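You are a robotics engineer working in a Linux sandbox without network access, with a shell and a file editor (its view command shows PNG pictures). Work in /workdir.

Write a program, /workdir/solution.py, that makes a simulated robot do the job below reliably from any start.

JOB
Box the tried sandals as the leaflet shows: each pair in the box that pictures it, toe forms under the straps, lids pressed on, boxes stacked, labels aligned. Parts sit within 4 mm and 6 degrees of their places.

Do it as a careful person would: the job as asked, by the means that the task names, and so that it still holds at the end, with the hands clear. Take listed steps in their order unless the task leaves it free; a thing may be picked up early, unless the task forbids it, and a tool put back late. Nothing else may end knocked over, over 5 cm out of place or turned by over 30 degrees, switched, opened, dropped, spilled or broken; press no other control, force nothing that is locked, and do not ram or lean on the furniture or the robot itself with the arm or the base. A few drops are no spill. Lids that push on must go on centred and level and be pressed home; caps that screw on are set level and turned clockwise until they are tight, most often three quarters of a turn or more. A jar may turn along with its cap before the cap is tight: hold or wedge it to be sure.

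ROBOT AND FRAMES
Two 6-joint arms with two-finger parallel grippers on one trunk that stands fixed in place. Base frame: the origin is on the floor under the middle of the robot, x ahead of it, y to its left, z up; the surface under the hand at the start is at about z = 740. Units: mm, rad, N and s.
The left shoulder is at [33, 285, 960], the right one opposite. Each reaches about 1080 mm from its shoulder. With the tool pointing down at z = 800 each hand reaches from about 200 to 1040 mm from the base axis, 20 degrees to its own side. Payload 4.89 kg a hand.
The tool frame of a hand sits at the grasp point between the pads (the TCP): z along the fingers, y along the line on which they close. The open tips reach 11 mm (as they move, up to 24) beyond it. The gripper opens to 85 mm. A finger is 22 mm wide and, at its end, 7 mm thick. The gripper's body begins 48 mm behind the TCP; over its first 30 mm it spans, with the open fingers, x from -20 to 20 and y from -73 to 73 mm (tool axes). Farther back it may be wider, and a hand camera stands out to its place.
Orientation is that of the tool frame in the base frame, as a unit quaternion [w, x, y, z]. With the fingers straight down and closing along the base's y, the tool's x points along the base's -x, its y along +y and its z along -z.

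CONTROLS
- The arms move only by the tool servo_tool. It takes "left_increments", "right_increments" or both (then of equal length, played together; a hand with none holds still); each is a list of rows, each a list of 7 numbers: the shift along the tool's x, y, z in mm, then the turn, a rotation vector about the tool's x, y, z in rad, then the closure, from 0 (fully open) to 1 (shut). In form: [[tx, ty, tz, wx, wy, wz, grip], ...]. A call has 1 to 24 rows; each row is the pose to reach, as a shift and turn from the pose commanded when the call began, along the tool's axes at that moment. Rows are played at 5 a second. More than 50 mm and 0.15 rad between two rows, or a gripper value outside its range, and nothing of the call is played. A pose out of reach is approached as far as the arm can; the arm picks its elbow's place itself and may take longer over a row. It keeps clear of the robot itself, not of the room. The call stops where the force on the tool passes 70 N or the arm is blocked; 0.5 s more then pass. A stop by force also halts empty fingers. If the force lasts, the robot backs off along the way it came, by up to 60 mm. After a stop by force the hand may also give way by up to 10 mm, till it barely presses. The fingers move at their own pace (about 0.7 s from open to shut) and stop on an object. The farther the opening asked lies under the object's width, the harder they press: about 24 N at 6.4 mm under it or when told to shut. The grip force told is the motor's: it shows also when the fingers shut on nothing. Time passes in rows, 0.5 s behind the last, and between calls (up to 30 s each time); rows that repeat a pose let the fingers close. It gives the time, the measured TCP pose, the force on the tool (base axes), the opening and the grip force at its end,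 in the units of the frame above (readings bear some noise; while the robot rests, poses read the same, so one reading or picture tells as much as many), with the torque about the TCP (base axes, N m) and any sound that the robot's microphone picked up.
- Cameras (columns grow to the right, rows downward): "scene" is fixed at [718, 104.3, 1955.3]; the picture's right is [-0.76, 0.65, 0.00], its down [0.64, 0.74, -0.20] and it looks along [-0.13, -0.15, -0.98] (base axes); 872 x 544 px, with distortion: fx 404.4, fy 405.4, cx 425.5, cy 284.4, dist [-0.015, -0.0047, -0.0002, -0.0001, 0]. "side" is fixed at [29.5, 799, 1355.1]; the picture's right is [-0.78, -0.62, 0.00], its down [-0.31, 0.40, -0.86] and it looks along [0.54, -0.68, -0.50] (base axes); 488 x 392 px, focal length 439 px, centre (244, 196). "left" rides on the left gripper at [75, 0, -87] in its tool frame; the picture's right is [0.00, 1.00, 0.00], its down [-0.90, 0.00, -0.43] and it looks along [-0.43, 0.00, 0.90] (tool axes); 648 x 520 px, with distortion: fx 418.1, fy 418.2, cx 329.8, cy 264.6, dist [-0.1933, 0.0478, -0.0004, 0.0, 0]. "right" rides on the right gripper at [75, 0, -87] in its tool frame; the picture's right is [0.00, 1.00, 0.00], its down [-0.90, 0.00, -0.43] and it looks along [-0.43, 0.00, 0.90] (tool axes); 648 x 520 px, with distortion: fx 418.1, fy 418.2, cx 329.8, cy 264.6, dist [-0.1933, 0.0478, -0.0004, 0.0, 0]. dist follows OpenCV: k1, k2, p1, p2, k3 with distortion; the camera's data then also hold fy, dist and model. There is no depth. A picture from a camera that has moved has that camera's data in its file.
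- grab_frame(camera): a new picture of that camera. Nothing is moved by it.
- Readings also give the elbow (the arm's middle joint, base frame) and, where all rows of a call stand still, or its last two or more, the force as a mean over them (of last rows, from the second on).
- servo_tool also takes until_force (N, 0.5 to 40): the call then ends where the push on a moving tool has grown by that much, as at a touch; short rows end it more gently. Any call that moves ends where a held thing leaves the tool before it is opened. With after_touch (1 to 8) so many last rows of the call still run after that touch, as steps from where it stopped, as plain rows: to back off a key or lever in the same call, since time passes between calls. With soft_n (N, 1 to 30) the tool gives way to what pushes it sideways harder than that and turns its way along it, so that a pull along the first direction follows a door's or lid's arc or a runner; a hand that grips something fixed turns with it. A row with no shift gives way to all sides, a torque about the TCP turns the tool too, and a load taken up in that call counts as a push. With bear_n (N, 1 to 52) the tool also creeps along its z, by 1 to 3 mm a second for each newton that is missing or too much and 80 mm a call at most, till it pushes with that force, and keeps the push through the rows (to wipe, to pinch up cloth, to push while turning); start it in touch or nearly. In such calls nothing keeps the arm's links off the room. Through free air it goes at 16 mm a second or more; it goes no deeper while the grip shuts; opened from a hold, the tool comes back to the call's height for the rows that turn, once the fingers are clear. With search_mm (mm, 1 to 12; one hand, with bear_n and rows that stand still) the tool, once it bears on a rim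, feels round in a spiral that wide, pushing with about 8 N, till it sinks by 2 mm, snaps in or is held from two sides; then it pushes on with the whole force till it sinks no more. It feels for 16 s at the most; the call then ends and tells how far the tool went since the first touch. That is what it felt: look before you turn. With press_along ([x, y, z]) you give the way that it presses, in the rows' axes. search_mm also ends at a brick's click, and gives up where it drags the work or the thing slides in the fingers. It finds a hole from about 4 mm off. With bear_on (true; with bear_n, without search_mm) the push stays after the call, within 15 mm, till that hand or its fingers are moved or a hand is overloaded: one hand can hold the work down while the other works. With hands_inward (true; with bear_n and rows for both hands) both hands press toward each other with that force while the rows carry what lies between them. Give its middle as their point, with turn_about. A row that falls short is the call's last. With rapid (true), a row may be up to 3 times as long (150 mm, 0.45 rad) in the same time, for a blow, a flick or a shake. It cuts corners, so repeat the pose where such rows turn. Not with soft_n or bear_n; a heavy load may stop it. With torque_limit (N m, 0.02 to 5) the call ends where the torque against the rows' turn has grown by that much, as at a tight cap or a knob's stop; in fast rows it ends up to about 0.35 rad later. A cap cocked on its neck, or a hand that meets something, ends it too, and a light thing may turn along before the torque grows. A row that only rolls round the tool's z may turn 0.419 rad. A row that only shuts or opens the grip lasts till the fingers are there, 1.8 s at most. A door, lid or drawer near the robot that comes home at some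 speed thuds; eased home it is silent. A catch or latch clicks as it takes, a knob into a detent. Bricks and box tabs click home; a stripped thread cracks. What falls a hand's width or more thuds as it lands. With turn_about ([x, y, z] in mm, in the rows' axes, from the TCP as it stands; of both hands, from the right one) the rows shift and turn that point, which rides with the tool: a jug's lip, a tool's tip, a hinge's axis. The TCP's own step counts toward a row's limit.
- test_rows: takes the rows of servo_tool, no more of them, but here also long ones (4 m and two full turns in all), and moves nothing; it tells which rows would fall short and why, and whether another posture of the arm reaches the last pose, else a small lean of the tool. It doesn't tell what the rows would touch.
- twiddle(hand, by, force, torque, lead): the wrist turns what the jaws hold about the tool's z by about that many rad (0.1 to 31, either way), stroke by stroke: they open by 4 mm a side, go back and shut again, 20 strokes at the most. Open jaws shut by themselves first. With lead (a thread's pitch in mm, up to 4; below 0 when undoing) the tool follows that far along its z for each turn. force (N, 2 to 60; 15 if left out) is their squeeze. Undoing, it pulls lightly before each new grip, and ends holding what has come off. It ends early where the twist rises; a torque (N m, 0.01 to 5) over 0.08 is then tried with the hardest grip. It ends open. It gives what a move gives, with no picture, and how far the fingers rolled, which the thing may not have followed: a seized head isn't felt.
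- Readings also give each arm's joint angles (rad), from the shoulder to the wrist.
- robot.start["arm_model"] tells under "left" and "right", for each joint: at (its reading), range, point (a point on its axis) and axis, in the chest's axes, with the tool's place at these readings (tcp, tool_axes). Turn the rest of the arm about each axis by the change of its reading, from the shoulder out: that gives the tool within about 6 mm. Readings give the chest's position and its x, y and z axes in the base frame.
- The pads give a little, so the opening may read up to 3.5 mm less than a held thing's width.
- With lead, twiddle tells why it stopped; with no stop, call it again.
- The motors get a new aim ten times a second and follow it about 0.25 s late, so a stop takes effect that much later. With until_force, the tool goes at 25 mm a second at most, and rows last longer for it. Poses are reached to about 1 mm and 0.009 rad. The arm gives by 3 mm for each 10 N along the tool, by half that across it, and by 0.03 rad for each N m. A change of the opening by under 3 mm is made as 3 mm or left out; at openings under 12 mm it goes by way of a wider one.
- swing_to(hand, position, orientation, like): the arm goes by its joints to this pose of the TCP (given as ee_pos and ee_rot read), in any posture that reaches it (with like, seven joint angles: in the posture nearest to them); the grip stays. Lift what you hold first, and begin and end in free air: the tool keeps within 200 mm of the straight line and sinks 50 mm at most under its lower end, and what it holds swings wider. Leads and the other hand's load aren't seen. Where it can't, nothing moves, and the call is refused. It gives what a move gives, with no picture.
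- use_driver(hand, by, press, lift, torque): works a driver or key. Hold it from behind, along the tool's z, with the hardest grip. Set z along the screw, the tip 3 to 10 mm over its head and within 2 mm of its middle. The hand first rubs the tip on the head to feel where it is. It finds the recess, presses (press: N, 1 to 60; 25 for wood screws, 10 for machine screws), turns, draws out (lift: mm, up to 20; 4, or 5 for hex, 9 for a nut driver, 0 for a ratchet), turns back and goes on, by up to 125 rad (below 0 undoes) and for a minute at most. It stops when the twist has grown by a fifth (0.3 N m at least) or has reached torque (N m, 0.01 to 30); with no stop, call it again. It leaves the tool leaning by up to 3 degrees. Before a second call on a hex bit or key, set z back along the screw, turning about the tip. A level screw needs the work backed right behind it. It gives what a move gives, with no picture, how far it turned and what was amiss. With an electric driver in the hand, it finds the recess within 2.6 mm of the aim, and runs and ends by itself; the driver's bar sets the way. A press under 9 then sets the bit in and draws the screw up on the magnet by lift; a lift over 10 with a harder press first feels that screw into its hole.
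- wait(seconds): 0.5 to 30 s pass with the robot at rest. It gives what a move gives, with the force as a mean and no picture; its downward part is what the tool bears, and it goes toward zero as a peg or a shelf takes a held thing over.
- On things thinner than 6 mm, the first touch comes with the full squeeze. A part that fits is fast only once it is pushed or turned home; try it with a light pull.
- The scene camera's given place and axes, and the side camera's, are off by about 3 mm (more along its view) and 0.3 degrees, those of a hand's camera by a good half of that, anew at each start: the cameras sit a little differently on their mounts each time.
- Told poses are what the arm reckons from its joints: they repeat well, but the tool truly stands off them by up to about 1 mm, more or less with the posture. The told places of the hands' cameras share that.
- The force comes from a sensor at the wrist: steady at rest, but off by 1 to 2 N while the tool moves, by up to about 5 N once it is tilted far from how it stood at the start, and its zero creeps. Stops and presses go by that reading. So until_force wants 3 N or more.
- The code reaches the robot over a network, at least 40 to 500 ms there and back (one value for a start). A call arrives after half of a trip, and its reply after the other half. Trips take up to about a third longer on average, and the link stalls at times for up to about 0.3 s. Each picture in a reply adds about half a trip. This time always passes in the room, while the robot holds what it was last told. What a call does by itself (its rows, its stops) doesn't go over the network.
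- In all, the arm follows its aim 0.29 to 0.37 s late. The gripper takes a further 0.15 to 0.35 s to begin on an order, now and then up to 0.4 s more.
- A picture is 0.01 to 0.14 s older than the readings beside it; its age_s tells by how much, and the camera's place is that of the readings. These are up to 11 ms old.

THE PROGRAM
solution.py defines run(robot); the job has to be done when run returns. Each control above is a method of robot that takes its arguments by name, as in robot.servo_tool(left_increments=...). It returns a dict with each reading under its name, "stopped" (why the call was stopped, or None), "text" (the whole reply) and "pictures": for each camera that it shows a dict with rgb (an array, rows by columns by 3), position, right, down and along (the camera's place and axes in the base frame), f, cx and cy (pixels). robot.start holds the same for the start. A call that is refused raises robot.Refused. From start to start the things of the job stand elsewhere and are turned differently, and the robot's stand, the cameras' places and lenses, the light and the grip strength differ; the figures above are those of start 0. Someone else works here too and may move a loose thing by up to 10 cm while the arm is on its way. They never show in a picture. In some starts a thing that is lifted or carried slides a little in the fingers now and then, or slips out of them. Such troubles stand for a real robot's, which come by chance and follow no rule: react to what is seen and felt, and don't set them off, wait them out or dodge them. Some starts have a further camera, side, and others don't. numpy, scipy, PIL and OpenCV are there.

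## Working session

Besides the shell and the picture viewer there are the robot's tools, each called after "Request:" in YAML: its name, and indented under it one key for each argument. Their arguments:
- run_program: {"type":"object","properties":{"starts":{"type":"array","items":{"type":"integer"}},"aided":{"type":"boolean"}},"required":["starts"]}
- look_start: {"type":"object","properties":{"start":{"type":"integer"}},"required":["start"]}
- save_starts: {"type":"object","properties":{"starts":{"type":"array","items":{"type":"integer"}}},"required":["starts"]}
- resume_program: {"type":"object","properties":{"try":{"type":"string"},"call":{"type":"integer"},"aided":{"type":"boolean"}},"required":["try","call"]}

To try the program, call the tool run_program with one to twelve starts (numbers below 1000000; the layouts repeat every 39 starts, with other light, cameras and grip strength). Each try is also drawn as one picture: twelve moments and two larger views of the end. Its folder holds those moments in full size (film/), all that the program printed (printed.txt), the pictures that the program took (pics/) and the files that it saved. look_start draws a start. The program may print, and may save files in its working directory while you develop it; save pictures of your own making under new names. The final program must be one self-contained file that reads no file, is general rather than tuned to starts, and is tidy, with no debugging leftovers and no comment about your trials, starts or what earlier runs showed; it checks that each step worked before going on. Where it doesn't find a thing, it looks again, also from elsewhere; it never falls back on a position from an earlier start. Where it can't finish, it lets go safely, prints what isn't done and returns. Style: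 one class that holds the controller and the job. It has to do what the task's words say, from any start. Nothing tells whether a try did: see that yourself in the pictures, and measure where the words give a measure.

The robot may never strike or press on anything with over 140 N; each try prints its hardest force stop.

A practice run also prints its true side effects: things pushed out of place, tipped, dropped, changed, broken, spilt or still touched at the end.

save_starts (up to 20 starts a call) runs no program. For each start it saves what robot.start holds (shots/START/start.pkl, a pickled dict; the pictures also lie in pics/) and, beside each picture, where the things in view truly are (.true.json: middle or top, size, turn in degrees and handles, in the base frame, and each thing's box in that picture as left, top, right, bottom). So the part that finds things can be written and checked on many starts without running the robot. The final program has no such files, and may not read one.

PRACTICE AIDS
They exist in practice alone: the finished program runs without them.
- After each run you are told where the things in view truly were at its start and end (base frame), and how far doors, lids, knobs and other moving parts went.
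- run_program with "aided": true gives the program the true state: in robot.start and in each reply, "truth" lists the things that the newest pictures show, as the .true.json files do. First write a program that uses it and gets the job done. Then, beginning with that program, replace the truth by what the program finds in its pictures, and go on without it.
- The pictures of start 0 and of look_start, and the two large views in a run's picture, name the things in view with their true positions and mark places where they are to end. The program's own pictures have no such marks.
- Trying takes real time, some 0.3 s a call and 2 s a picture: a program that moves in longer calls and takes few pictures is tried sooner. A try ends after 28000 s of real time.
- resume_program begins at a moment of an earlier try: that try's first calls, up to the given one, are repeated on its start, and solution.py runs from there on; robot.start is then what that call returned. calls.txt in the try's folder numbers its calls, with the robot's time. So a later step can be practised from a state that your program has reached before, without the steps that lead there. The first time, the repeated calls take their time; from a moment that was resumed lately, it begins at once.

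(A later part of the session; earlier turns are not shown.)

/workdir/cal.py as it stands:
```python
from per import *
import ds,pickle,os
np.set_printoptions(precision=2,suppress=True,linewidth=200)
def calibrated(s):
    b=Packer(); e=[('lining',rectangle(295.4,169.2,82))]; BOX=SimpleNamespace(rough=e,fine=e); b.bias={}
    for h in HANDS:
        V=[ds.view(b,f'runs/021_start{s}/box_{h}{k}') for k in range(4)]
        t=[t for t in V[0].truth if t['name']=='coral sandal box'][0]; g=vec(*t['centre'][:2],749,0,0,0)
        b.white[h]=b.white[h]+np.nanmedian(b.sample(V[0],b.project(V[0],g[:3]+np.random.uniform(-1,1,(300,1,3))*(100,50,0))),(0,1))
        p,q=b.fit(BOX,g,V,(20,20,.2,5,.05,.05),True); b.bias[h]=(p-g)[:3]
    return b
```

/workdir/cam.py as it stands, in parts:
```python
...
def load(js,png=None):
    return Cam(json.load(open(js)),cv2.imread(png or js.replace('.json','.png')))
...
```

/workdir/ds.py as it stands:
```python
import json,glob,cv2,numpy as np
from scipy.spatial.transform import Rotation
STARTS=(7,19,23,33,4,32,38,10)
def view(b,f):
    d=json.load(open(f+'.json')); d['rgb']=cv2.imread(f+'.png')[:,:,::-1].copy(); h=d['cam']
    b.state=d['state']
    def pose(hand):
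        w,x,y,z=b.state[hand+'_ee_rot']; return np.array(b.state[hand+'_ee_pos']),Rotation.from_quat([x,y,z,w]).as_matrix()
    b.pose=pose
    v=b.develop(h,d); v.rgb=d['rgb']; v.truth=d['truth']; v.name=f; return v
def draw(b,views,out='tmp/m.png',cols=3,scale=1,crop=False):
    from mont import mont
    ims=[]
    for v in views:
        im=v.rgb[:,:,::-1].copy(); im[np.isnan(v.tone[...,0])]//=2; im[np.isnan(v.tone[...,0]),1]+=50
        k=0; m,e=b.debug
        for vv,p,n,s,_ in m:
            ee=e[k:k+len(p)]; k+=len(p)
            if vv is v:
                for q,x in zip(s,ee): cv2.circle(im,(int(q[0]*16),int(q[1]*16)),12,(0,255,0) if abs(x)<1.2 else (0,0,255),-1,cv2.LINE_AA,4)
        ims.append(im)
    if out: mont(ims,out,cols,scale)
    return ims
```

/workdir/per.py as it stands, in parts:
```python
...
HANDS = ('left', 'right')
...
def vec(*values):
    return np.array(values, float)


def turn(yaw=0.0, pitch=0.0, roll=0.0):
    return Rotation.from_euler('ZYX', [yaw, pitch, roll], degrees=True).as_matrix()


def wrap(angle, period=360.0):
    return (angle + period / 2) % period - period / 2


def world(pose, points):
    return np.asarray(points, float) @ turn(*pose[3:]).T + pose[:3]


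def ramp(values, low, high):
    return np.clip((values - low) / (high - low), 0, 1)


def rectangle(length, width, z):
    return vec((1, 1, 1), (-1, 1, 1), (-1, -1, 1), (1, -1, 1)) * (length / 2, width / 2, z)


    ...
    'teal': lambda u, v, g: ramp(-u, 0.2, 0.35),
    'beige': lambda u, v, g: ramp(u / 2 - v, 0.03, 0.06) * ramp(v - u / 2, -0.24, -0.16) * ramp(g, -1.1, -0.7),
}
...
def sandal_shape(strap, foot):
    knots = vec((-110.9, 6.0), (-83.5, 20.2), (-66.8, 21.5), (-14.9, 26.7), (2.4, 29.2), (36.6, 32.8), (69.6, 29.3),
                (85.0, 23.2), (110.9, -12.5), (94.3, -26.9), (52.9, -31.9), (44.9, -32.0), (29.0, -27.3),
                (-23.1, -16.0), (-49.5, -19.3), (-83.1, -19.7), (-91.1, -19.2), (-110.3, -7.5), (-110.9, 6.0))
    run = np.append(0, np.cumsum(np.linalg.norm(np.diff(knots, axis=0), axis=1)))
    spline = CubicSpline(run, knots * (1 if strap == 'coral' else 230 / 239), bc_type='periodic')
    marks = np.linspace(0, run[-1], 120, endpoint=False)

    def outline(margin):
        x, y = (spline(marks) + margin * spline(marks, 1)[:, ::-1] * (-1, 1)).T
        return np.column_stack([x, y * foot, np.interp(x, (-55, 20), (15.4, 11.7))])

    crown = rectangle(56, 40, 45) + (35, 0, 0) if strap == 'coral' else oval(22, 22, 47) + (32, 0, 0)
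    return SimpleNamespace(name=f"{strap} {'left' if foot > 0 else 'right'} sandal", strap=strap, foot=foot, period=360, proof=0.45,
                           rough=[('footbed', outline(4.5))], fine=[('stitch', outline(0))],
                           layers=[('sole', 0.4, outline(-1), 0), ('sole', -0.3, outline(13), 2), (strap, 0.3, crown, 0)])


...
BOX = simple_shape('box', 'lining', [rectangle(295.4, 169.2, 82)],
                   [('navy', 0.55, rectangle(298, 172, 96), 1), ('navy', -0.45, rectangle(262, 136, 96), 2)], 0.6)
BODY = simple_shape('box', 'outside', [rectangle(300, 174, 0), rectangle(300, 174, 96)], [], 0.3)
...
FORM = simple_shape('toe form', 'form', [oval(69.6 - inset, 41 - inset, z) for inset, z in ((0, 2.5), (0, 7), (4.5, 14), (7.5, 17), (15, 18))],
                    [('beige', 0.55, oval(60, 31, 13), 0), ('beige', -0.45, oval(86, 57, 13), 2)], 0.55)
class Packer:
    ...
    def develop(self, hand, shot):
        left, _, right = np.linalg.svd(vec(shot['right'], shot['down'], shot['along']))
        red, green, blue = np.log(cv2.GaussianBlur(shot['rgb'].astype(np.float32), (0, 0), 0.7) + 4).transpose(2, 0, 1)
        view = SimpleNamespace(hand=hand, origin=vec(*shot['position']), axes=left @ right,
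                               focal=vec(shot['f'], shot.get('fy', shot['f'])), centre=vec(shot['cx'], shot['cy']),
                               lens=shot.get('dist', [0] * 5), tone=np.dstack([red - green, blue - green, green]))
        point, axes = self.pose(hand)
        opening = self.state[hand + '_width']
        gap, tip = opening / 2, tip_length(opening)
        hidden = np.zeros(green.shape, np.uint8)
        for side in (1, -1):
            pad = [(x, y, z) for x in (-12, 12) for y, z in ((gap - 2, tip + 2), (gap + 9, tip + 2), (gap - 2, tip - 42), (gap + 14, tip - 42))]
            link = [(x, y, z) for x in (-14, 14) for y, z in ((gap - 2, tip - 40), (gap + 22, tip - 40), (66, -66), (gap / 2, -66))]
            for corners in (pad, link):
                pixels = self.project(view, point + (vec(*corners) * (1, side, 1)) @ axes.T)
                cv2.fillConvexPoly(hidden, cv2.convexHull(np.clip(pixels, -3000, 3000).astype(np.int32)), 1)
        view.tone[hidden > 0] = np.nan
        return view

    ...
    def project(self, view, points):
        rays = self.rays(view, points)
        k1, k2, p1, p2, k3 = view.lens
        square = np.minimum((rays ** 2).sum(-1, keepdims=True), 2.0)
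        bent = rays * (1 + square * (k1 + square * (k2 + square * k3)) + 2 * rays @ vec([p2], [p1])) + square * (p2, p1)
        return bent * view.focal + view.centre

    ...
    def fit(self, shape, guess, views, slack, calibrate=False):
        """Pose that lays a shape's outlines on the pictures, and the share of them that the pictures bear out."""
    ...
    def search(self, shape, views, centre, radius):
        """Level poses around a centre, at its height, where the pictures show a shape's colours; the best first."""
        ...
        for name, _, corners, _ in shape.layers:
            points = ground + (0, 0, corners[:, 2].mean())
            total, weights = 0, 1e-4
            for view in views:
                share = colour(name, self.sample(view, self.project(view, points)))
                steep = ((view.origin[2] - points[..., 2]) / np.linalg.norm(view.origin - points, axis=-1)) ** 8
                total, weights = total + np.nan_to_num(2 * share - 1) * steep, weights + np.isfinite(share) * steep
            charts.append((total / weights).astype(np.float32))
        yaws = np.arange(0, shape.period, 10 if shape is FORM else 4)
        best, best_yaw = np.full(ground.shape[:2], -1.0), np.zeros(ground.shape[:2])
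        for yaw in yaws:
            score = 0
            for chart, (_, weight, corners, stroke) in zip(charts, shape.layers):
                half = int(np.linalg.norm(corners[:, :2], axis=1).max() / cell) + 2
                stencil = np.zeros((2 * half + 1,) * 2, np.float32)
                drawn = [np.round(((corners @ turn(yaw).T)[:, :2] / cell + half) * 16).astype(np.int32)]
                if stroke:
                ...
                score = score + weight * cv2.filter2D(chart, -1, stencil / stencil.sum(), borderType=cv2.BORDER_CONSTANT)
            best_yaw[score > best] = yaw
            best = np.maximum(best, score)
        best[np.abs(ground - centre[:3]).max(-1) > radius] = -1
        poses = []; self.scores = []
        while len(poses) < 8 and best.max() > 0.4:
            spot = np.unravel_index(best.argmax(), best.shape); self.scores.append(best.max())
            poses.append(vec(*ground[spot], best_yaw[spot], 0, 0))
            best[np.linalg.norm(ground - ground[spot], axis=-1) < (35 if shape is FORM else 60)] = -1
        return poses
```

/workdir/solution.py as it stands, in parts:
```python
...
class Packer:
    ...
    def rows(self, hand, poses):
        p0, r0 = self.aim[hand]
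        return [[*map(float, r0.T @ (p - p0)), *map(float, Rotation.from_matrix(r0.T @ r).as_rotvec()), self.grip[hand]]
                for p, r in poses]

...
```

```bash
cd /workdir; python - <<'E'
s=open('/workdir/per.py').read()
s=s.replace("""[('navy', 0.55, rectangle(298, 172, 96), 1), ('navy', -0.45, rectangle(262, 136, 96), 2)]""","""[('navy', 0.3, rectangle(298, 172, 96), 1), ('grey', 0.5, rectangle(268, 146, 96), 3),
                    ('grey', -0.2, rectangle(298, 172, 96), 1)]""")
s=s.replace("    'beige':","    'grey': lambda u, v, g: ramp(-np.abs(u / 2 - v - 0.03), -0.2, -0.14) * ramp(g, -1.5, -1.1),\n    'beige':")
s=s.replace("(35 if shape is FORM else 60)","0.9 * np.ptp(shape.fine[0][1][:, 1])").replace("10 if shape is FORM else 4","10 if shape is FORM else 5")
open('/workdir/per.py','w').write(s)
E
cat > tmp/t7.py <<'E'
from cal import *
import time,glob
tilt=lambda p:np.degrees(np.arccos(turn(*p[3:])[2,2]))
for s in ds.STARTS:
    b=calibrated(s); V=[ds.view(b,f'runs/021_start{s}/sv_{h}{k}') for h in HANDS for k in range(3)]
    T={tuple(np.round(vec(*t['centre'])/8)):t for v in V for t in v.truth}.values()
    bb=Packer(); P=bb.search(BOX,V,vec(600,0,749),650); o=''
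    for p,sc in zip(P,bb.scores):
        d=min(np.linalg.norm(p[:2]-t['centre'][:2]) for t in T if 'sandal box' in t['name']); o+=' [%.2f d%.0f]'%(sc,d)
    print(s,'box',o)
    for h in HANDS:
        for f in sorted(glob.glob(f'runs/021_start{s}/toe*_{h}0.json')+glob.glob(f'runs/021_start{s}/cora*_{h}0.json')):
            W=[ds.view(b,f[:-6]+k) for k in '01']; toe='toe' in f
            t=min([t for t in W[0].truth if t['name'] in (['toe form'] if toe else ['coral slide sandal'])],key=lambda t:np.linalg.norm(b.project(W[0],vec(*t['centre']))-(330,150)))
            if t['tilt']==0 and s>7: continue
            for sh in ([FORM] if toe else [sandal_shape('coral',1),sandal_shape('coral',-1)]):
                g=b.search(sh,W[:1],vec(*t['centre'][:2],749),60)[0]; o=''
                for W2 in (W[:1],W):
                    p,q=b.fit(sh,g,W2,(15,15,5,10,8,8)); c=world(p,(0,0,9 if toe else 26))-t['centre']-b.bias[h]
                    o+=f' | {c.round(1)} yaw {wrap(p[3]-t["yaw"],sh.period):.1f} tilt {tilt(p):.0f} q {q:.2f}'
                print('  ',sh.name[:9],'true tilt',t['tilt'],o)
E
python - < tmp/t7.py
```

```text
7 box  [0.71 d1] [0.71 d5]
   coral lef true tilt 0  | [-7.3  2.3  0.5] yaw 0.5 tilt 16 q 0.18 | [-6.   0.4  0.1] yaw 0.3 tilt 10 q 0.22
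   coral rig true tilt 0  | [-0.2  0.1 -0.1] yaw -0.3 tilt 0 q 0.75 | [-1.   0.3  0.5] yaw -0.4 tilt 1 q 0.74
   toe form true tilt 0  | [-0.1 -0.1 -0.1] yaw -0.5 tilt 1 q 1.00 | [-0.1  0.   0.8] yaw -0.2 tilt 1 q 0.99
   toe form true tilt 0  | [ 0.7 -0.   1.2] yaw -0.2 tilt 1 q 0.97 | [0.5 0.1 0.8] yaw -0.2 tilt 3 q 0.97
   coral lef true tilt 8  | [ 0.8 -0.5  0. ] yaw -0.0 tilt 8 q 0.67 | [ 0.8 -0.6  0.2] yaw -0.2 tilt 9 q 0.65
   coral rig true tilt 8  | [-6.1  0.7 -4.4] yaw -1.3 tilt 7 q 0.22 | [1.8 2.5 0.8] yaw 1.6 tilt 8 q 0.25
   toe form true tilt 12  | [ 0.5  1.4 -0.8] yaw -0.8 tilt 4 q 0.92 | [0.7 0.5 1.1] yaw -0.6 tilt 9 q 0.92
   toe form true tilt 22  | [0.9 2.3 2.6] yaw -0.1 tilt 2 q 0.96 | [ 0.6  1.2 -0.9] yaw 0.5 tilt 19 q 0.78
19 box  [0.65 d3] [0.57 d5]
   toe form true tilt 17  | [-0.8 -1.3  3.1] yaw 0.7 tilt 1 q 0.81 | [-0.6 -0.9  1.4] yaw 1.1 tilt 5 q 0.81
   coral lef true tilt 5  | [ 0.2  0.5 -0.2] yaw -0.3 tilt 3 q 0.67 | [-0.   0.1 -0.3] yaw -0.3 tilt 4 q 0.66
   coral rig true tilt 5  | [ 0.5  2.2 -4.6] yaw -2.4 tilt 7 q 0.14 | [ 1.   3.9 -8.2] yaw -2.9 tilt 3 q 0.19
   toe form true tilt 16  | [ 0.6  1.2 -0.2] yaw -0.8 tilt 3 q 0.87 | [ 0.5  0.4 -1. ] yaw -0.7 tilt 12 q 0.82
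23 box  [0.67 d8] [0.51 d5]
   coral lef true tilt 4  | [ 0.4  0.4 -0.4] yaw -0.3 tilt 5 q 0.67 | [0.7 0.5 0.1] yaw -0.4 tilt 5 q 0.65
   coral rig true tilt 4  | [ 0.8 -0.7 -5.1] yaw -2.3 tilt 5 q 0.17 | [-2.7  3.8 -0.8] yaw 2.5 tilt 4 q 0.28
   toe form true tilt 11  | [ 0.5  1.2 -1.5] yaw -0.5 tilt 2 q 0.88 | [0.5 0.4 1.1] yaw 0.6 tilt 11 q 0.88
   toe form true tilt 11  | [ 0.1 -0.1 -0.2] yaw 0.7 tilt 3 q 0.83 | [ 0.6 -0.2  0.8] yaw -0.2 tilt 10 q 0.93
33 box  [0.70 d3] [0.59 d3]
   coral lef true tilt 7  | [-0.8  0.7 -0.4] yaw 0.3 tilt 6 q 0.75 | [-1.5  0.  -0.2] yaw 0.5 tilt 7 q 0.75
   coral rig true tilt 7  | [-5.6 -3.5 -0.8] yaw -1.1 tilt 17 q 0.14 | [-5.8 -1.3  1.2] yaw -0.5 tilt 16 q 0.17
   toe form true tilt 15  | [-1.   1.5 -1. ] yaw -0.6 tilt 5 q 0.94 | [-0.9  1.1  2.1] yaw -0.3 tilt 12 q 0.93
   toe form true tilt 12  | [-0.5  1.   1.3] yaw -0.4 tilt 7 q 0.97 | [-0.7  1.   0.4] yaw -0.9 tilt 9 q 0.92
4 box  [0.66 d7] [0.64 d5]
   coral lef true tilt 0  | [-7.3  2.9 -0.7] yaw 1.3 tilt 16 q 0.14 | [-5.5  1.   0.4] yaw 0.5 tilt 12 q 0.17
   coral rig true tilt 0  | [ 0.5  0.1 -0.6] yaw 0.3 tilt 0 q 0.75 | [-0.1  0.3 -0.3] yaw 0.2 tilt 1 q 0.74
   toe form true tilt 0  | [0.7 0.6 0.7] yaw -0.1 tilt 3 q 0.94 | [ 0.5  0.4 -0.3] yaw -0.2 tilt 1 q 0.96
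   toe form true tilt 0  | [ 0.7 -0.2  1.2] yaw 0.1 tilt 1 q 0.99 | [ 0.6 -0.1 -0.4] yaw 0.3 tilt 4 q 0.98
   coral lef true tilt 0  | [ 0.1  0.  -0.3] yaw -0.1 tilt 1 q 0.68 | [-0.5  0.  -0.1] yaw -0.2 tilt 1 q 0.65
   coral rig true tilt 0  | [ 2.6  1.9 -5.5] yaw -2.3 tilt 6 q 0.16 | [-2.1  2.6 -9.2] yaw -2.3 tilt 6 q 0.19
   toe form true tilt 0  | [ 0.4 -0.9  0.2] yaw 0.3 tilt 1 q 0.97 | [ 0.3 -0.8 -0.2] yaw 0.3 tilt 1 q 0.97
   toe form true tilt 17  | [-0.6 -0.  -1.2] yaw -1.2 tilt 6 q 0.93 | [-0.6 -0.3  1.4] yaw -0.7 tilt 9 q 0.93
32 box  [0.67 d2] [0.56 d5]
   toe form true tilt 14  | [0.1 1.4 3.3] yaw -1.1 tilt 3 q 0.97 | [-0.1  0.4 -0.7] yaw 0.1 tilt 8 q 0.85
   toe form true tilt 13  | [ 0.2  1.7 -1.1] yaw -1.5 tilt 4 q 0.98 | [-0.2  0.9  0.3] yaw -1.3 tilt 11 q 0.97
38 box  [0.61 d4] [0.59 d4]
   coral lef true tilt 6  | [-0.7  0.6 -0.5] yaw -0.8 tilt 6 q 0.75 | [-1.2  0.  -0.2] yaw -0.7 tilt 7 q 0.75
   coral rig true tilt 6  | [-0.8 -0.1 -1.7] yaw -2.7 tilt 14 q 0.13 | [-5.6 -2.6  2.2] yaw -1.4 tilt 17 q 0.17
10 box  [0.82 d3] [0.67 d5]
   toe form true tilt 22  | [-0.5 -0.8  2.5] yaw 0.1 tilt 2 q 0.90 | [-0.3  0.1 -0.7] yaw 0.1 tilt 18 q 0.80
   coral lef true tilt 5  | [0.7 0.2 0.1] yaw -0.0 tilt 5 q 0.66 | [ 0.6 -0.   0.3] yaw 0.0 tilt 6 q 0.65
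   coral rig true tilt 5  | [-0.6 -2.3 -4.7] yaw -2.0 tilt 6 q 0.18 | [ 2.7  1.  -7.4] yaw -0.8 tilt 4 q 0.23
   toe form true tilt 16  | [-0.2  1.2  2.6] yaw -0.6 tilt 2 q 0.97 | [ 0.  -0.1 -0.8] yaw 0.8 tilt 13 q 0.89
```

```bash
cd /workdir; grep -n "def carry2" -A22 base.py base2.py | head -60; sed -n '/^def run/,$p' runs/011_start2/solution.py; cat runs/011_start2/printed.txt | cut -c1-170 | tail -32; python - <<'E'
import json,glob,collections
L=collections.defaultdict(list)
for s in range(39):
    for f in glob.glob(f'shots/{s}/pics/*scene.true.json'):
        d=json.load(open(f)); d=d if isinstance(d,list) else d.get('things',d)
        for t in d:
            if t['name']=='coral sandal box': L[tuple(t['centre'][:2])].append(s)
print(sorted(L.items()))
E
```

```text
base.py:94:    def carry2(s,d=(0,0,0),ang=0,n=1,hold=0,t='',**kw):
base.py-95-        P={h:s.pose(h) for h in('left','right')}
base.py-96-        c=(P['left'][0]+P['right'][0])/2
base.py-97-        a={}
base.py-98-        for h,(p,R) in P.items():
base.py-99-            rows=[[*map(float,R.T@np.array(d,float)*k/n),*map(float,R.T@np.array([0,0,np.radians(ang)*k/n])),s.grip[h]] for k in range(1,n+1)]
base.py-100-            a[h+'_increments']=rows+rows[-1:]*hold
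base.py-101-        p,R=P['right']
base.py-102-        s.last=s.r.servo_tool(**a,turn_about=[float(v) for v in R.T@(c-p)],**kw); s.brief(t)
base.py-103-        return s.last
base.py-104-    def extra(s):
base.py-105-        print([l for l in s.last['text'].split('\n') if not l.startswith(('left_','right_','chest','time','left joints','right joints'))])
base.py-106-    def two(s,dl,dr,g=None,n=1,hold=0,t='',**kw):
base.py-107-        a={}
base.py-108-        for h,d in(('left',dl),('right',dr)):
base.py-109-            p,R=s.pose(h)
base.py-110-            if g is not None: s.grip[h]=g
base.py-111-            rows=[[*map(float,R.T@np.array(d,float)*k/n),0,0,0,s.grip[h]] for k in range(1,n+1)]
base.py-112-            a[h+'_increments']=rows+rows[-1:]*hold
base.py-113-        s.last=s.r.servo_tool(**a,**kw); s.brief(t); return s.last
def run(robot):
    b=B(robot); b.grip={'left':.2,'right':.2}
    H=dict(hands_inward=True,bear_n=12)
    b.carry2((-4,-4,-18),n=4,hold=2,**H); b.T('lid',(440,53))
    b.shot('left','l2'); b.shot('right','r2')
    for i in range(12):
        r=b.carry2((0,0,-3),n=2,hold=2,**H); b.T('lid',(440,53))
        if r['left_force'][2]+r['right_force'][2]>25: break
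    print([l for l in r['text'].split('\n') if not l.startswith(('left','right','chest'))])
    b.shot('left','l4'); b.shot('right','r4'); b.T('box',(440,53))
 mid [440.3  52.8 875.9] gap 327.8 dir 179.8 dz -1.4 FL [-11.8, 0.2, 0.9] FR [11.6, 1.0, 0.7] None t 42.5
   TRUE navy box lid [440.0, 52.0, 866.0] -90.0 1 [850.0, 881.0]
 mid [440.3  52.6 873.2] gap 327.8 dir 179.8 dz -2.3 FL [-12.9, -0.4, 0.5] FR [12.4, 0.7, 0.5] None t 44.3
   TRUE navy box lid [440.0, 52.0, 863.0] -90.0 1 [847.0, 879.0]
 mid [440.2  52.4 870. ] gap 328.1 dir 179.8 dz -1.9 FL [-11.6, -0.2, 0.3] FR [11.5, 0.5, 0.8] None t 45.9
   TRUE navy box lid [440.0, 52.0, 860.0] -90.0 1 [844.0, 875.0]
 mid [440.4  52.6 866.7] gap 327.9 dir 179.8 dz -2.4 FL [-13.0, -0.2, 0.4] FR [12.1, 0.1, 0.3] None t 47.5
   TRUE navy box lid [440.0, 52.0, 856.0] -90.0 1 [841.0, 872.0]
 mid [440.6  52.6 863.9] gap 328.0 dir 179.8 dz -2.0 FL [-12.4, -0.1, 0.1] FR [12.1, 0.4, -0.3] None t 49.0
   TRUE navy box lid [440.0, 52.0, 854.0] -90.0 1 [838.0, 869.0]
 mid [440.6  52.6 861.2] gap 327.9 dir 180.0 dz -1.5 FL [-12.5, 0.3, 0.2] FR [12.0, 0.6, 0.1] None t 50.6
   TRUE navy box lid [440.0, 52.0, 851.0] -90.0 1 [835.0, 867.0]
 mid [440.3  52.4 858.2] gap 327.8 dir 179.9 dz -2.6 FL [-11.7, 0.7, 0.3] FR [11.6, 0.0, 0.0] None t 52.2
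   TRUE navy box lid [440.0, 52.0, 848.0] -90.0 1 [832.0, 864.0]
 mid [440.4  52.4 855. ] gap 327.9 dir -180.0 dz -2.6 FL [-12.4, 0.6, 0.6] FR [12.2, 0.0, 0.0] None t 53.7
   TRUE navy box lid [440.0, 52.0, 845.0] -90.0 1 [829.0, 861.0]
 mid [440.2  52.4 852. ] gap 327.9 dir 180.0 dz -2.2 FL [-11.8, 0.2, 0.5] FR [11.5, 0.0, 0.0] None t 55.3
   TRUE navy box lid [440.0, 52.0, 842.0] -90.0 1 [826.0, 858.0]
 mid [440.4  52.6 849.1] gap 328.1 dir 179.9 dz -2.4 FL [-12.3, 0.8, 0.8] FR [12.3, 0.1, 0.4] None t 56.9
   TRUE navy box lid [440.0, 52.0, 839.0] -90.0 1 [823.0, 855.0]
 mid [440.4  52.6 846.2] gap 328.0 dir 179.9 dz -2.3 FL [-11.8, 0.2, 0.5] FR [11.4, 0.1, 0.6] None t 58.5
   TRUE navy box lid [440.0, 52.0, 836.0] -90.0 1 [820.0, 852.0]
 mid [440.6  52.9 843.8] gap 328.1 dir 179.9 dz -0.9 FL [-13.2, 0.4, 2.0] FR [12.0, 0.6, 0.8] None t 60.1
   TRUE navy box lid [440.0, 53.0, 834.0] -90.0 0 [819.0, 848.0]
 mid [440.8  53.  842.9] gap 328.0 dir 179.9 dz -1.0 FL [-13.6, 1.1, 6.7] FR [11.6, 1.0, 4.2] None t 61.6
   TRUE navy box lid [440.0, 53.0, 833.0] -90.0 0 [819.0, 847.0]
['time: 61.6']
   TRUE navy box lid [440.0, 53.0, 833.0] -90.0 0 [819.0, 847.0]
[((390.0, 3.0), [1, 25]), ((390.0, 53.0), [11, 19]), ((390.0, 103.0), [6, 12]), ((390.0, 203.0), [22, 32]), ((440.0, 53.0), [2]), ((440.0, 103.0), [18, 20, 24, 33, 36]), ((440.0, 153.0), [3, 8, 13]), ((490.0, 3.0), [5, 15]), ((490.0, 53.0), [14, 16, 30, 31, 37]), ((490.0, 103.0), [0, 29]), ((490.0, 153.0), [23]), ((490.0, 203.0), [26, 35]), ((540.0, 3.0), [10]), ((540.0, 53.0), [9, 28]), ((540.0, 103.0), [7, 21]), ((540.0, 153.0), [27, 34]), ((540.0, 203.0), [4, 17]), ((590.0, 153.0), [38])]
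```

```bash
cd /workdir
grep -rhoE "(None|stopped|the held|touch|force)[^|]{0,100}" runs/01[5-9]*/printed.txt runs/00*/printed.txt | grep -v ^None | sed 's/[0-9.]\+/N/g' | sort | uniq -c | sort -rn | head; head -c 900 runs/017_start2/calls.txt; grep -h -i "stop" runs/0*/calls.txt | sed 's/[0-9.]\+/N/g' | cut -c1-260| sort | uniq -c | sort -rn | head -8
```

```text
      4 force: N
      3 force: [-N, -N, N]
      2 stopped in row N (right hand): the force on the tool changed by as much as was asked; the commanded pose no
      2 stopped in row N (right hand)': "the force on the tool changed by as much as was asked; the commanded pose 
      2 force: [-N, N, N]
      1 touch want [N N N] left [N, N, N] F [-N, N, N] T [-N, -N, N] w N gf
      1 touch want [ N -N  N] right [N, -N, N] F [-N, N, N] T [-N, -N, N] w N
      1 stopped', 'text', 'time', 'left_ee_pos', 'left_ee_rot', 'left_force', 'left_torque', 'left_width', 'left_gr
      1 stopped', 'text', 'taken', 'truth', 'pictures'])
      1 stopped in row N (right hand): the forc t N
1 2.7 s servo_tool
2 6.0 s servo_tool
3 7.9 s servo_tool
4 8.8 s servo_tool
5 10.7 s servo_tool
6 10.7 s grab_frame
7 12.7 s servo_tool
8 12.7 s grab_frame
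9 17.0 s servo_tool
10 17.1 s grab_frame
11 19.0 s servo_tool
12 19.9 s servo_tool
13 20.8 s servo_tool
14 21.7 s servo_tool
15 21.7 s grab_frame
16 23.3 s servo_tool
17 23.3 s grab_frame
18 25.9 s servo_tool
19 27.8 s servo_tool
20 27.9 s grab_frame
21 31.8 s servo_tool
22 35.1 s servo_tool
23 37.0 s servo_tool
24 37.8 s servo_tool
25 38.7 s servo_tool
26 39.6 s servo_tool
27 41.3 s servo_tool
28 41.4 s grab_frame
29 43.3 s servo_tool
30 43.3 s grab_frame
31 45.7 s servo_tool
32 45.7 s grab_frame
33 47.7 s servo_tool
34 48.5 s servo_tool
35 48.6 s grab_frame
36 49.9 s servo_tool
37 50.0 s grab_frame
38 52.6 s servo_tool
39 54.5 s servo_tool
40 54.5 s grab_frame
41 57.6 s servo_tool
42 59.7 s servo_tool
43 60.6 s servo_tool
44 62.9 s 
```

```bash
cd /workdir; cat > sol.py <<'E'
"""Boxes two pairs of sandals with their toe forms, closes the boxes and stacks them.

A pose is (x, y, z, yaw, pitch, roll) in mm and degrees, of the middle of a thing's underside.
A box's x points away from its label, a sandal's toward its toe, a lid's and a toe form's along their length.
"""
from types import SimpleNamespace

import cv2
import numpy as np
from scipy.interpolate import CubicSpline
from scipy.spatial.transform import Rotation

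HANDS = ('left', 'right')
SIDE = {'left': 1, 'right': -1}
DOWN = np.diag([-1.0, 1.0, -1.0])
CAMERA = np.array([75.0, 0.0, -87.0])

BOARD = 749.0
BOX_FLOOR, BOX_HEIGHT, LID_SEAT, LID_HEIGHT = 4.0, 96.0, 70.0, 28.0
FORM_START, FORM_HOME, FORM_OUTWARD = -58.0, 24.0, 1.6
LID_LEAN = 10.0

# How far a fit may stray from its guess, in each part of the pose.
FREE = (15, 15, 12, 10, 10, 10)
LEVEL = (15, 15, 0.2, 10, 0.05, 0.05)
HELD = (6, 6, 4, 6, 5, 5)


def vec(*values):
    return np.array(values, float)


def turn(yaw=0.0, pitch=0.0, roll=0.0):
    return Rotation.from_euler('ZYX', [yaw, pitch, roll], degrees=True).as_matrix()


def frame(point, axes):
    return np.append(point, Rotation.from_matrix(axes).as_euler('ZYX', degrees=True))


def world(pose, points):
    return np.asarray(points, float) @ turn(*pose[3:]).T + pose[:3]


def compose(parent, pose):
    return frame(world(parent, pose[:3]), turn(*parent[3:]) @ turn(*pose[3:]))


def relative(parent, pose):
    axes = turn(*parent[3:]).T
    return frame(axes @ (pose[:3] - parent[:3]), axes @ turn(*pose[3:]))


def tilt(pose):
    return np.degrees(np.arccos(min(turn(*pose[3:])[2, 2], 1)))


def apart(first, second):
    return np.linalg.norm(first[:2] - second[:2])


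def wrap(angle, period=360.0):
    return (angle + period / 2) % period - period / 2


def ramp(values, low, high):
    return np.clip((values - low) / (high - low), 0, 1)


def rectangle(length, width, z):
    return vec((1, 1, 1), (-1, 1, 1), (-1, -1, 1), (1, -1, 1)) * (length / 2, width / 2, z)


def oval(length, width, z):
    angles = np.linspace(0, 2 * np.pi, 48, endpoint=False)
    circle = np.column_stack([np.cos(angles), np.sin(angles), 0 * angles])
    return np.sign(circle) * np.abs(circle) ** 0.6 * (length / 2, width / 2, 0) + (0, 0, z)


def footbed(x):
    return np.interp(x, (-55, 20), (15.4, 11.7))


def tip_length(opening):
    return np.sqrt(57.5 ** 2 - (opening / 2 - 5.5) ** 2) - 33


# Shares from 0 to 1, by log(red / green), log(blue / green) and log(green), all taken against the boxes' grey.
COLOURS = {
    'navy': lambda u, v, g: (np.maximum(ramp(v, 0.05, 0.12), ramp(-g, 0.9, 1.3) * ramp(v, -0.16, -0.08))
                             * ramp(u, -0.4, -0.25) * ramp(-u, -0.25, -0.15)),
    'grey': lambda u, v, g: ramp(-np.abs(u / 2 - v - 0.03), -0.2, -0.14) * ramp(g, -1.5, -1.1),
    'beige': lambda u, v, g: ramp(u / 2 - v, 0.03, 0.06) * ramp(v - u / 2, -0.24, -0.16) * ramp(g, -1.1, -0.7),
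    'sole': lambda u, v, g: ramp(u, 0.22, 0.32) * ramp(-v - u, -0.1, 0.05),
    'coral': lambda u, v, g: ramp(u, 0.35, 0.5) * ramp(u + v, 0.1, 0.3),
    'teal': lambda u, v, g: ramp(-u, 0.2, 0.35),
}


def colour(name, tone):
    return COLOURS[name](*np.moveaxis(tone, -1, 0))


def sandal_shape(strap, foot):
    """The shape of the left (foot 1) or right (foot -1) sandal of a pair, built round its stitch line."""
    knots = vec((-110.9, 6.0), (-83.5, 20.2), (-66.8, 21.5), (-14.9, 26.7), (2.4, 29.2), (36.6, 32.8), (69.6, 29.3),
                (85.0, 23.2), (110.9, -12.5), (94.3, -26.9), (52.9, -31.9), (44.9, -32.0), (29.0, -27.3),
                (-23.1, -16.0), (-49.5, -19.3), (-83.1, -19.7), (-91.1, -19.2), (-110.3, -7.5), (-110.9, 6.0))
    run = np.append(0, np.cumsum(np.linalg.norm(np.diff(knots, axis=0), axis=1)))
    spline = CubicSpline(run, knots * (1 if strap == 'coral' else 230 / 239), bc_type='periodic')
    marks = np.linspace(0, run[-1], 120, endpoint=False)

    def outline(margin):
        x, y = (spline(marks) + margin * spline(marks, 1)[:, ::-1] * (-1, 1)).T
        return np.column_stack([x, y * foot, footbed(x)])

    if strap == 'coral':
        crown, grasp, width = rectangle(56, 40, 45) + (35, 0, 0), vec(35.5, 0, 49, 90 + 4 * foot, 0, 0), 63
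    else:
        crown, grasp, width = oval(22, 22, 47) + (32, 0, 0), vec(31, 3 * foot, 49, 90, 0, 0), 39
    return SimpleNamespace(
        name=f"{strap} {'left' if foot > 0 else 'right'} sandal", foot=foot, period=360, proof=0.42,
        rough=('footbed', outline(4.5)), fine=('stitch', outline(0)), grasp=grasp, width=width, opening=85,
        layers=[('sole', 0.4, outline(-1), 0), ('sole', -0.3, outline(13), 2), (strap, 0.3, crown, 0)])


def plain_shape(name, cue, rings, **more):
    outline = (cue, np.vstack(rings))
    return SimpleNamespace(name=name, period=180, rough=outline, fine=outline, **more)


# A shape's layers are (colour, weight, outline, stroke or 0 to fill); proof is the share of its outline a fit must find.
BOX = plain_shape('box', 'lining', [rectangle(295.4, 169.2, 82)], proof=0.6,
                  grasp=vec(0, -86, 78, 0, 0, 0), width=3, opening=26,
                  layers=[('navy', 0.3, rectangle(298, 172, 96), 1), ('grey', 0.5, rectangle(268, 146, 96), 3),
                          ('grey', -0.2, rectangle(298, 172, 96), 1)])
WALLS = plain_shape('box', 'outside', [rectangle(300, 174, 0), rectangle(300, 174, BOX_HEIGHT)], proof=0.2)
LID = plain_shape('lid', 'outside', [rectangle(306.4, 180.4, 0), rectangle(306.4, 180.4, LID_HEIGHT)], proof=0.45,
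                  layers=[('navy', 0.3, rectangle(296, 170, 28), 0), ('navy', 0.4, rectangle(296, 170, 28), 2),
                          ('navy', -0.3, rectangle(326, 200, 28), 2)])
FORM = plain_shape('toe form', 'form',
                   [oval(69.6 - inset, 41 - inset, z) for inset, z in ((0, 2.5), (0, 7), (4.5, 14), (7.5, 17), (15, 18))],
                   proof=0.6, grasp=vec(0, 0, 17.5, 90, 0, 0), width=65.5, opening=83,
                   layers=[('beige', 0.55, oval(60, 31, 13), 0), ('beige', -0.45, oval(86, 57, 13), 2)])


class Packer:
    """Controls the robot and does the job."""

    def __init__(self, robot):
        self.robot = robot
        self.state = robot.start
        self.aim = {hand: self.tool(hand) for hand in HANDS}
        self.opening = {hand: 85.3 for hand in HANDS}
        self.mount = {hand: np.zeros(6) for hand in HANDS}
        self.white = {hand: vec(0.04, -0.07, 5.0) for hand in HANDS}
        self.ceiling = BOARD + BOX_HEIGHT + 2
        self.overview = []
        self.settled = []
        self.load = None

    # Arms

    def tool(self, hand):
        w, x, y, z = self.state[hand + '_ee_rot']
        return vec(*self.state[hand + '_ee_pos']), Rotation.from_quat([x, y, z, w]).as_matrix()

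    def force(self, hand):
        return vec(*self.state[hand + '_force'])

    @staticmethod
    def heading(hand, point):
        """The tool's yaw at which the wrist is in the middle of its range."""
        x, y = point[0] - 60, point[1] - 420 * SIDE[hand]
        return np.degrees(np.arctan2(y, x) + SIDE[hand] * np.arcsin(133 / max(np.hypot(x, y), 140)))

    def reachable(self, hand, point, axes=DOWN):
        """The point, drawn toward the arm's base as far as the reach demands."""
        point = vec(*point)
        while True:
            x, y, z = point - 242 * axes[:, 2] - (60, 420 * SIDE[hand], 960)
            if np.hypot(np.sqrt(max(x * x + y * y - 133 ** 2, 100 ** 2)) - 100, z) < 800:
                return point
            point -= turn(self.heading(hand, point)) @ vec(4, 0, 0)

    def line(self, hand, start, goal, step=40.0, count=1):
        """Tool poses from start to goal, turning the way round that the wrist allows."""
        ends = [frame(point, axes @ DOWN) for point, axes in (start, goal)]
        for end in ends:
            end[3] = self.heading(hand, end) + wrap(end[3] - self.heading(hand, end))
        change = ends[1] - ends[0]
        count = int(np.ceil(max(count, np.linalg.norm(change[:3]) / step, np.linalg.norm(change[3:]) / 7.5)))
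        poses = [ends[0] + change * k / count for k in range(1, count + 1)]
        return [(pose[:3], turn(*pose[3:]) @ DOWN) for pose in poses]

    def row(self, hand, shift, rotation):
        axes = self.aim[hand][1]
        closure = np.clip(1 - self.opening[hand] / 85.3, 0, 1)
        return [float(value) for value in (*axes.T @ shift, *axes.T @ rotation, closure)]

    def servo(self, rows, **options):
        try:
            self.state = self.robot.servo_tool(**{hand + '_increments': rows[hand] for hand in rows}, **options)
        except self.robot.Refused as refusal:
            raise RuntimeError(f'a move was refused: {refusal}') from refusal
        for hand in rows:
            point, axes = self.tool(hand)
            self.aim[hand] = point - vec(0.15, 0.15, 0.3) * self.force(hand), axes
        if self.state['stopped'] and 'until_force' not in options:
            raise RuntimeError(self.state['stopped'])

    def play(self, paths, **options):
        """Follows a path with each hand named; tells whether a touch ended it early."""
        for first in range(0, max(map(len, paths.values())), 22):
            parts = {hand: path[first:first + 22] for hand, path in paths.items()}
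            self.servo({hand: [self.row(hand, point - self.aim[hand][0],
                                        Rotation.from_matrix(axes @ self.aim[hand][1].T).as_rotvec())
                               for point, axes in part] for hand, part in parts.items()}, **options)
            if self.state['stopped']:
                return True
            for hand, part in parts.items():
                if np.linalg.norm(self.aim[hand][0] - part[-1][0]) < 2:
                    self.aim[hand] = part[-1]
        return False

    def move(self, goals, step=40.0, **options):
        count = max(len(self.line(hand, self.aim[hand], goal, step)) for hand, goal in goals.items())
        paths = {hand: self.line(hand, self.aim[hand], goal, step, count) for hand, goal in goals.items()}
        return self.play({hand: path + path[-1:] for hand, path in paths.items()}, **options)

    def travel(self, goals, hanging=25.0):
        """Goes up, across and down, so that what hangs under the tool passes over everything."""
        def lifted(hand, point, axes):
            height = self.ceiling + hanging + 18
            return (self.reachable(hand, (*point[:2], height), axes) if point[2] < height else point), axes

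        routes = {hand: [self.aim[hand], lifted(hand, *self.aim[hand]), lifted(hand, *goal), goal] for hand, goal in goals.items()}
        step = 30.0 if self.load else 45.0
        paths = {hand: [] for hand in goals}
        for leg in range(3):
            count = max(len(self.line(hand, *route[leg:leg + 2], step)) for hand, route in routes.items())
            for hand, route in routes.items():
                paths[hand] += self.line(hand, *route[leg:leg + 2], step, count)
        self.play({hand: path + path[-1:] for hand, path in paths.items()})

    def set_opening(self, hands, opening):
        for hand in hands:
            self.opening[hand] = opening
        self.play({hand: [self.aim[hand]] * 3 for hand in hands})

    def park(self, *hands):
        goals = {hand: (vec(330, 560 * SIDE[hand], 1080), DOWN) for hand in hands}
        goals = {hand: goal for hand, goal in goals.items() if np.linalg.norm(self.aim[hand][0] - goal[0]) > 10}
        if goals:
            self.travel(goals)

    # Pictures

    def picture(self, hand):
        """A hand camera's picture as logarithmic tones, with the fingers blanked out."""
        shot = self.robot.grab_frame(camera=hand)['pictures'][hand]
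        left, _, right = np.linalg.svd(vec(shot['right'], shot['down'], shot['along']))
        red, green, blue = np.log(cv2.GaussianBlur(shot['rgb'].astype(np.float32), (0, 0), 0.7) + 4).transpose(2, 0, 1)
        view = SimpleNamespace(hand=hand, origin=vec(*shot['position']), axes=left @ right,
                               focal=vec(shot['f'], shot.get('fy', shot['f'])), centre=vec(shot['cx'], shot['cy']),
                               lens=shot.get('dist', [0] * 5), tone=np.dstack([red - green, blue - green, green]))
        point, axes = self.tool(hand)
        gap, tip = self.state[hand + '_width'] / 2, tip_length(self.state[hand + '_width'])
        pad = (gap - 2, tip + 2), (gap + 9, tip + 2), (gap - 2, tip - 42), (gap + 14, tip - 42)
        link = (gap - 2, tip - 40), (gap + 22, tip - 40), (66, -66), (gap / 2, -66)
        hidden = np.zeros(green.shape, np.uint8)
        for side in (1, -1):
            for half, section in ((12, pad), (14, link)):
                corners = vec(*[(x, side * y, z) for x in (-half, half) for y, z in section])
                pixels = np.clip(self.project(view, point + corners @ axes.T), -3000, 3000)
                cv2.fillConvexPoly(hidden, cv2.convexHull(pixels.astype(np.int32)), 1)
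        view.tone[hidden > 0] = np.nan
        return view

    def look_from(self, hand, camera, yaw):
        self.park(*(other for other in HANDS if other != hand))
        axes = turn(yaw) @ DOWN
        point = camera - axes @ CAMERA
        point[2] = max(point[2], self.ceiling + 43)
        self.travel({hand: (self.reachable(hand, point), axes)})
        return self.picture(hand)

    def look_at(self, hand, point, distance, yaw):
        distance = max(distance, self.ceiling + 130 - point[2])
        return self.look_from(hand, point[:3] + turn(yaw) @ vec(-0.17, 0, 1) * distance, yaw)

    def rays(self, view, points):
        local = world(self.mount[view.hand], (points - view.origin) @ view.axes.T)
        return local[..., :2] / np.maximum(local[..., 2:], 1)

    def project(self, view, points):
        rays = self.rays(view, points)
        k1, k2, p1, p2, k3 = view.lens
        square = np.minimum((rays ** 2).sum(-1, keepdims=True), 2.0)
        bent = rays * (1 + square * (k1 + square * (k2 + square * k3)) + 2 * rays @ vec([p2], [p1])) + square * (p2, p1)
        return bent * view.focal + view.centre

    def sample(self, view, pixels):
        maps = pixels.reshape(len(pixels), -1, 2).astype(np.float32)
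        tone = cv2.remap(view.tone, maps, None, cv2.INTER_LINEAR, borderValue=(np.nan,) * 3)
        return tone.reshape(*pixels.shape[:-1], 3) - self.white[view.hand]

    @staticmethod
    def evidence(cue, tone):
        """Strength of a cue along profiles that run outward across an outline; 1 is just enough."""
        def at(shift):
            return tone[:, 4 + shift:tone.shape[1] - 4 + shift]

        lighter = (np.exp(at(1)[..., 2]) - np.exp(at(-1)[..., 2])) / 0.06
        if cue == 'outside':
            return lighter * colour('navy', at(-2)) * (1 - colour('navy', at(3)))
        if cue == 'lining':
            return -lighter * colour('navy', at(2)) * (1 - colour('navy', at(-3)))
        if cue == 'stitch':
            inner, middle, outer = (np.exp(at(shift) @ vec(0, 1, 1)) for shift in (-2, 0, 2))
            return (2 * middle / (inner + outer) - 1) / 0.06 * colour('sole', at(-4)) * colour('sole', (at(3) + at(4)) / 2)
        uncovered = 1 - np.maximum(colour('coral', at(4)), colour('teal', at(4)))
        if cue == 'footbed':
            return (at(-1) - at(1))[..., 0] / 0.05 * colour('sole', at(-3)) * (1 - colour('sole', at(4))) * uncovered
        step = (at(1) + at(2) - at(-1) - at(-2)) @ vec(0.25, -0.5, 0)
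        warmth = at(-4) @ vec(0.5, -1, 0)
        inside = ramp(warmth, 0.03, 0.06) * np.where(step > 0, ramp(-warmth, -0.32, -0.25), ramp(-warmth, -0.2, -0.15))
        return np.abs(step) / 0.035 * inside * (1 - colour('beige', at(4))) * uncovered

    def trace(self, view, cue, corners, pose, reach):
        """Points of an outline that a picture shows, their normals and pixels there, and how many were in view."""
        rays = self.rays(view, world(pose, corners)).astype(np.float32)
        order = cv2.convexHull(rays, returnPoints=False)[:, 0] if cue in ('outside', 'form') else np.arange(len(rays))
        sense = np.sign(cv2.contourArea(rays[order], oriented=True))
        order = np.append(order, order[0])
        run = np.append(0, np.cumsum(np.linalg.norm(np.diff(rays[order], axis=0), axis=1)))
        marks = np.linspace(0, run[-1], int(np.clip(run[-1] / 0.012, 50, 900)), endpoint=False)
        points, ahead = (np.column_stack([np.interp(marks + lead, run, axis) for axis in corners[order].T]) for lead in (0, 0.001))
        pixels = self.project(view, world(pose, points))
        along = self.project(view, world(pose, ahead)) - pixels
        along /= np.linalg.norm(along, axis=1, keepdims=True) + 1e-9
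        normals = along[:, ::-1] * (sense, -sense)
        offsets = np.arange(-reach - 5, reach + 6)
        grid = (pixels[:, None, None] + offsets[:, None, None] * normals[:, None, None]
                + np.arange(-3, 4)[:, None] * along[:, None, None])
        strength = self.evidence(cue, self.sample(view, grid).mean(2))
        in_view = np.isfinite(strength[:, reach + 1]).sum()
        strength = np.nan_to_num(strength)
        inner = strength[:, 1:-1]
        peaks = np.where((inner > 1) & (inner >= strength[:, :-2]) & (inner >= strength[:, 2:]), inner, 0)
        best = 1 + np.argmax(np.sqrt(peaks) / (1 + (offsets[5:-5] / reach) ** 2), axis=1)
        before, peak, after = (strength[np.arange(len(best)), best + k] for k in (-1, 0, 1))
        shift = best - reach - 1 + (after - before) / np.maximum(4 * peak - 2 * before - 2 * after, 1e-6)
        found = peaks.any(1)
        return points[found], normals[found], (pixels + shift[:, None] * normals)[found], in_view

    def fit(self, shape, guess, views, slack, calibrate=False):
        """The pose that lays a shape's outline on the pictures, and the share of that outline which they bear out."""
        hand = views[0].hand
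        start = np.append(guess, self.mount[hand] if calibrate else [])
        stiffness = np.diag(1 / vec(*slack, 2, 2, 2, 0.25, 0.25, 0.25)[:len(start)] ** 2)

        def errors(values):
            if calibrate:
                self.mount[hand] = values[6:]
            return np.concatenate([((self.project(view, world(values[:6], points)) - seen) * normals).sum(1)
                                   for view, points, normals, seen, _ in matches])

        values = start
        for reach in (20, 14, 9, 6, 4, 3, 3):
            matches = [(view, *self.trace(view, *(shape.rough if reach > 5 else shape.fine), values[:6], reach)) for view in views]
            for scale in (reach / 3, reach / 6):
                error = errors(values)
                slopes = np.column_stack([errors(values + 0.01 * unit) - error for unit in np.eye(len(values))]) / 0.01
                weighted = slopes.T * 0.25 / (1 + (error / scale) ** 2)
                values = values - np.linalg.solve(weighted @ slopes + stiffness, weighted @ error + stiffness @ (values - start))
        return values[:6], np.sum(np.abs(errors(values)) < 1.2) / max(sum(match[-1] for match in matches), 30)

    def measure(self, shape, guess, views, floor):
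        """The pose of a thing near a guess, made exact where it lies level on the floor given; None if it isn't there."""
        pose, proof = self.fit(shape, guess, views, FREE)
        if tilt(pose) < (6 if shape is FORM else 2) and abs(pose[2] - floor) < 3.5:
            pose, proof = self.fit(shape, vec(*pose[:2], floor, pose[3], 0, 0), views, LEVEL)
        return pose if proof > shape.proof else None

    def search(self, shape, views, centre, radius):
        """Level poses round a centre, at its height, where the pictures show a shape's colours; the best first."""
        cell = 3.0
        span = np.arange(-radius - 165, radius + 166, cell)
        ground = np.stack([*np.meshgrid(centre[0] + span, centre[1] + span), np.full((len(span),) * 2, centre[2])], -1)
        charts = []
        for name, _, corners, _ in shape.layers:
            points = ground + (0, 0, corners[:, 2].mean())
            total, weights = 0, 1e-4
            for view in views:
                share = colour(name, self.sample(view, self.project(view, points)))
                steep = ((view.origin[2] - points[..., 2]) / np.linalg.norm(view.origin - points, axis=-1)) ** 8
                total, weights = total + np.nan_to_num(2 * share - 1) * steep, weights + np.isfinite(share) * steep
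            charts.append((total / weights).astype(np.float32))
        best, best_yaw = np.full(ground.shape[:2], -1.0), np.zeros(ground.shape[:2])
        for yaw in range(0, shape.period, 10 if shape is FORM else 5):
            score = 0
            for chart, (_, weight, corners, stroke) in zip(charts, shape.layers):
                half = int(np.linalg.norm(corners[:, :2], axis=1).max() / cell) + 3
                stencil = np.zeros((2 * half + 1,) * 2, np.float32)
                drawn = [np.round(((corners @ turn(yaw).T)[:, :2] / cell + half) * 16).astype(np.int32)]
                if stroke:
                    cv2.polylines(stencil, drawn, True, 1, stroke, shift=4)
                else:
                    cv2.fillPoly(stencil, drawn, 1, shift=4)
                score = score + weight * cv2.filter2D(chart, -1, stencil / stencil.sum(), borderType=cv2.BORDER_CONSTANT)
            best_yaw[score > best] = yaw
            best = np.maximum(best, score)
        best[np.abs(ground - centre[:3]).max(-1) > radius] = -1
        poses, enough = [], max(0.4, 0.7 * best.max() if shape is not BOX else 0)
        while len(poses) < 6 and best.max() > enough:
            spot = np.unravel_index(best.argmax(), best.shape)
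            poses.append(vec(*ground[spot], best_yaw[spot], 0, 0))
            best[np.linalg.norm(ground - ground[spot], axis=-1) < 0.9 * np.ptp(shape.fine[1][:, 1])] = -1
        return poses

    # Finding things

    def survey(self):
        self.overview = []
        for x, pitch in ((330, 0), (560, 0), (760, -6)):
            self.travel({hand: (vec(x, 250 * SIDE[hand], 1110), turn(0, pitch) @ DOWN) for hand in HANDS})
            self.overview += [self.picture(hand) for hand in HANDS]

    @staticmethod
    def nearer_hand(pose):
        return 'left' if pose[1] > 0 else 'right'

    def grasp_for(self, hand, shape, pose):
        """The tool's pose in a thing's frame, the other way round where the wrist demands it."""
        grasp = shape.grasp.copy()
        if shape is BOX:
            grasp[1] *= np.sign(-SIDE[hand] * np.cos(np.radians(pose[3])))
        tool = compose(pose, grasp)
        if abs(wrap(tool[3] - self.heading(hand, tool))) > (165 if shape.period == 360 else 90):
            grasp[3] += 180
        return grasp

    def inspect(self, hand, shape, guess):
        """Looks at a thing from close by, and round about if it has gone; gives its pose, or None, and the picture."""
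        if shape in (BOX, LID):
            yaw = guess[3] + 90 + 180 * round((self.heading(hand, guess) - guess[3] - 90) / 180)
            view = self.look_at(hand, world(guess, (0, 0, BOX_HEIGHT if shape is BOX else LID_HEIGHT)), 270, yaw)
        else:
            view = self.look_at(hand, guess, 250, guess[3] + self.grasp_for(hand, shape, guess)[3])
        pose = self.measure(shape, guess, [view], guess[2])
        if pose is None:
            for start in self.search(shape, [view], guess, 130):
                pose = self.measure(shape, start, [view], guess[2])
                if pose is not None and not self.is_settled(shape, pose):
                    break
                pose = None
        if pose is not None:
            pose[3] = guess[3] + wrap(pose[3] - guess[3], shape.period)
            pose[4:] *= 1
        return pose, view

    def is_settled(self, shape, pose):
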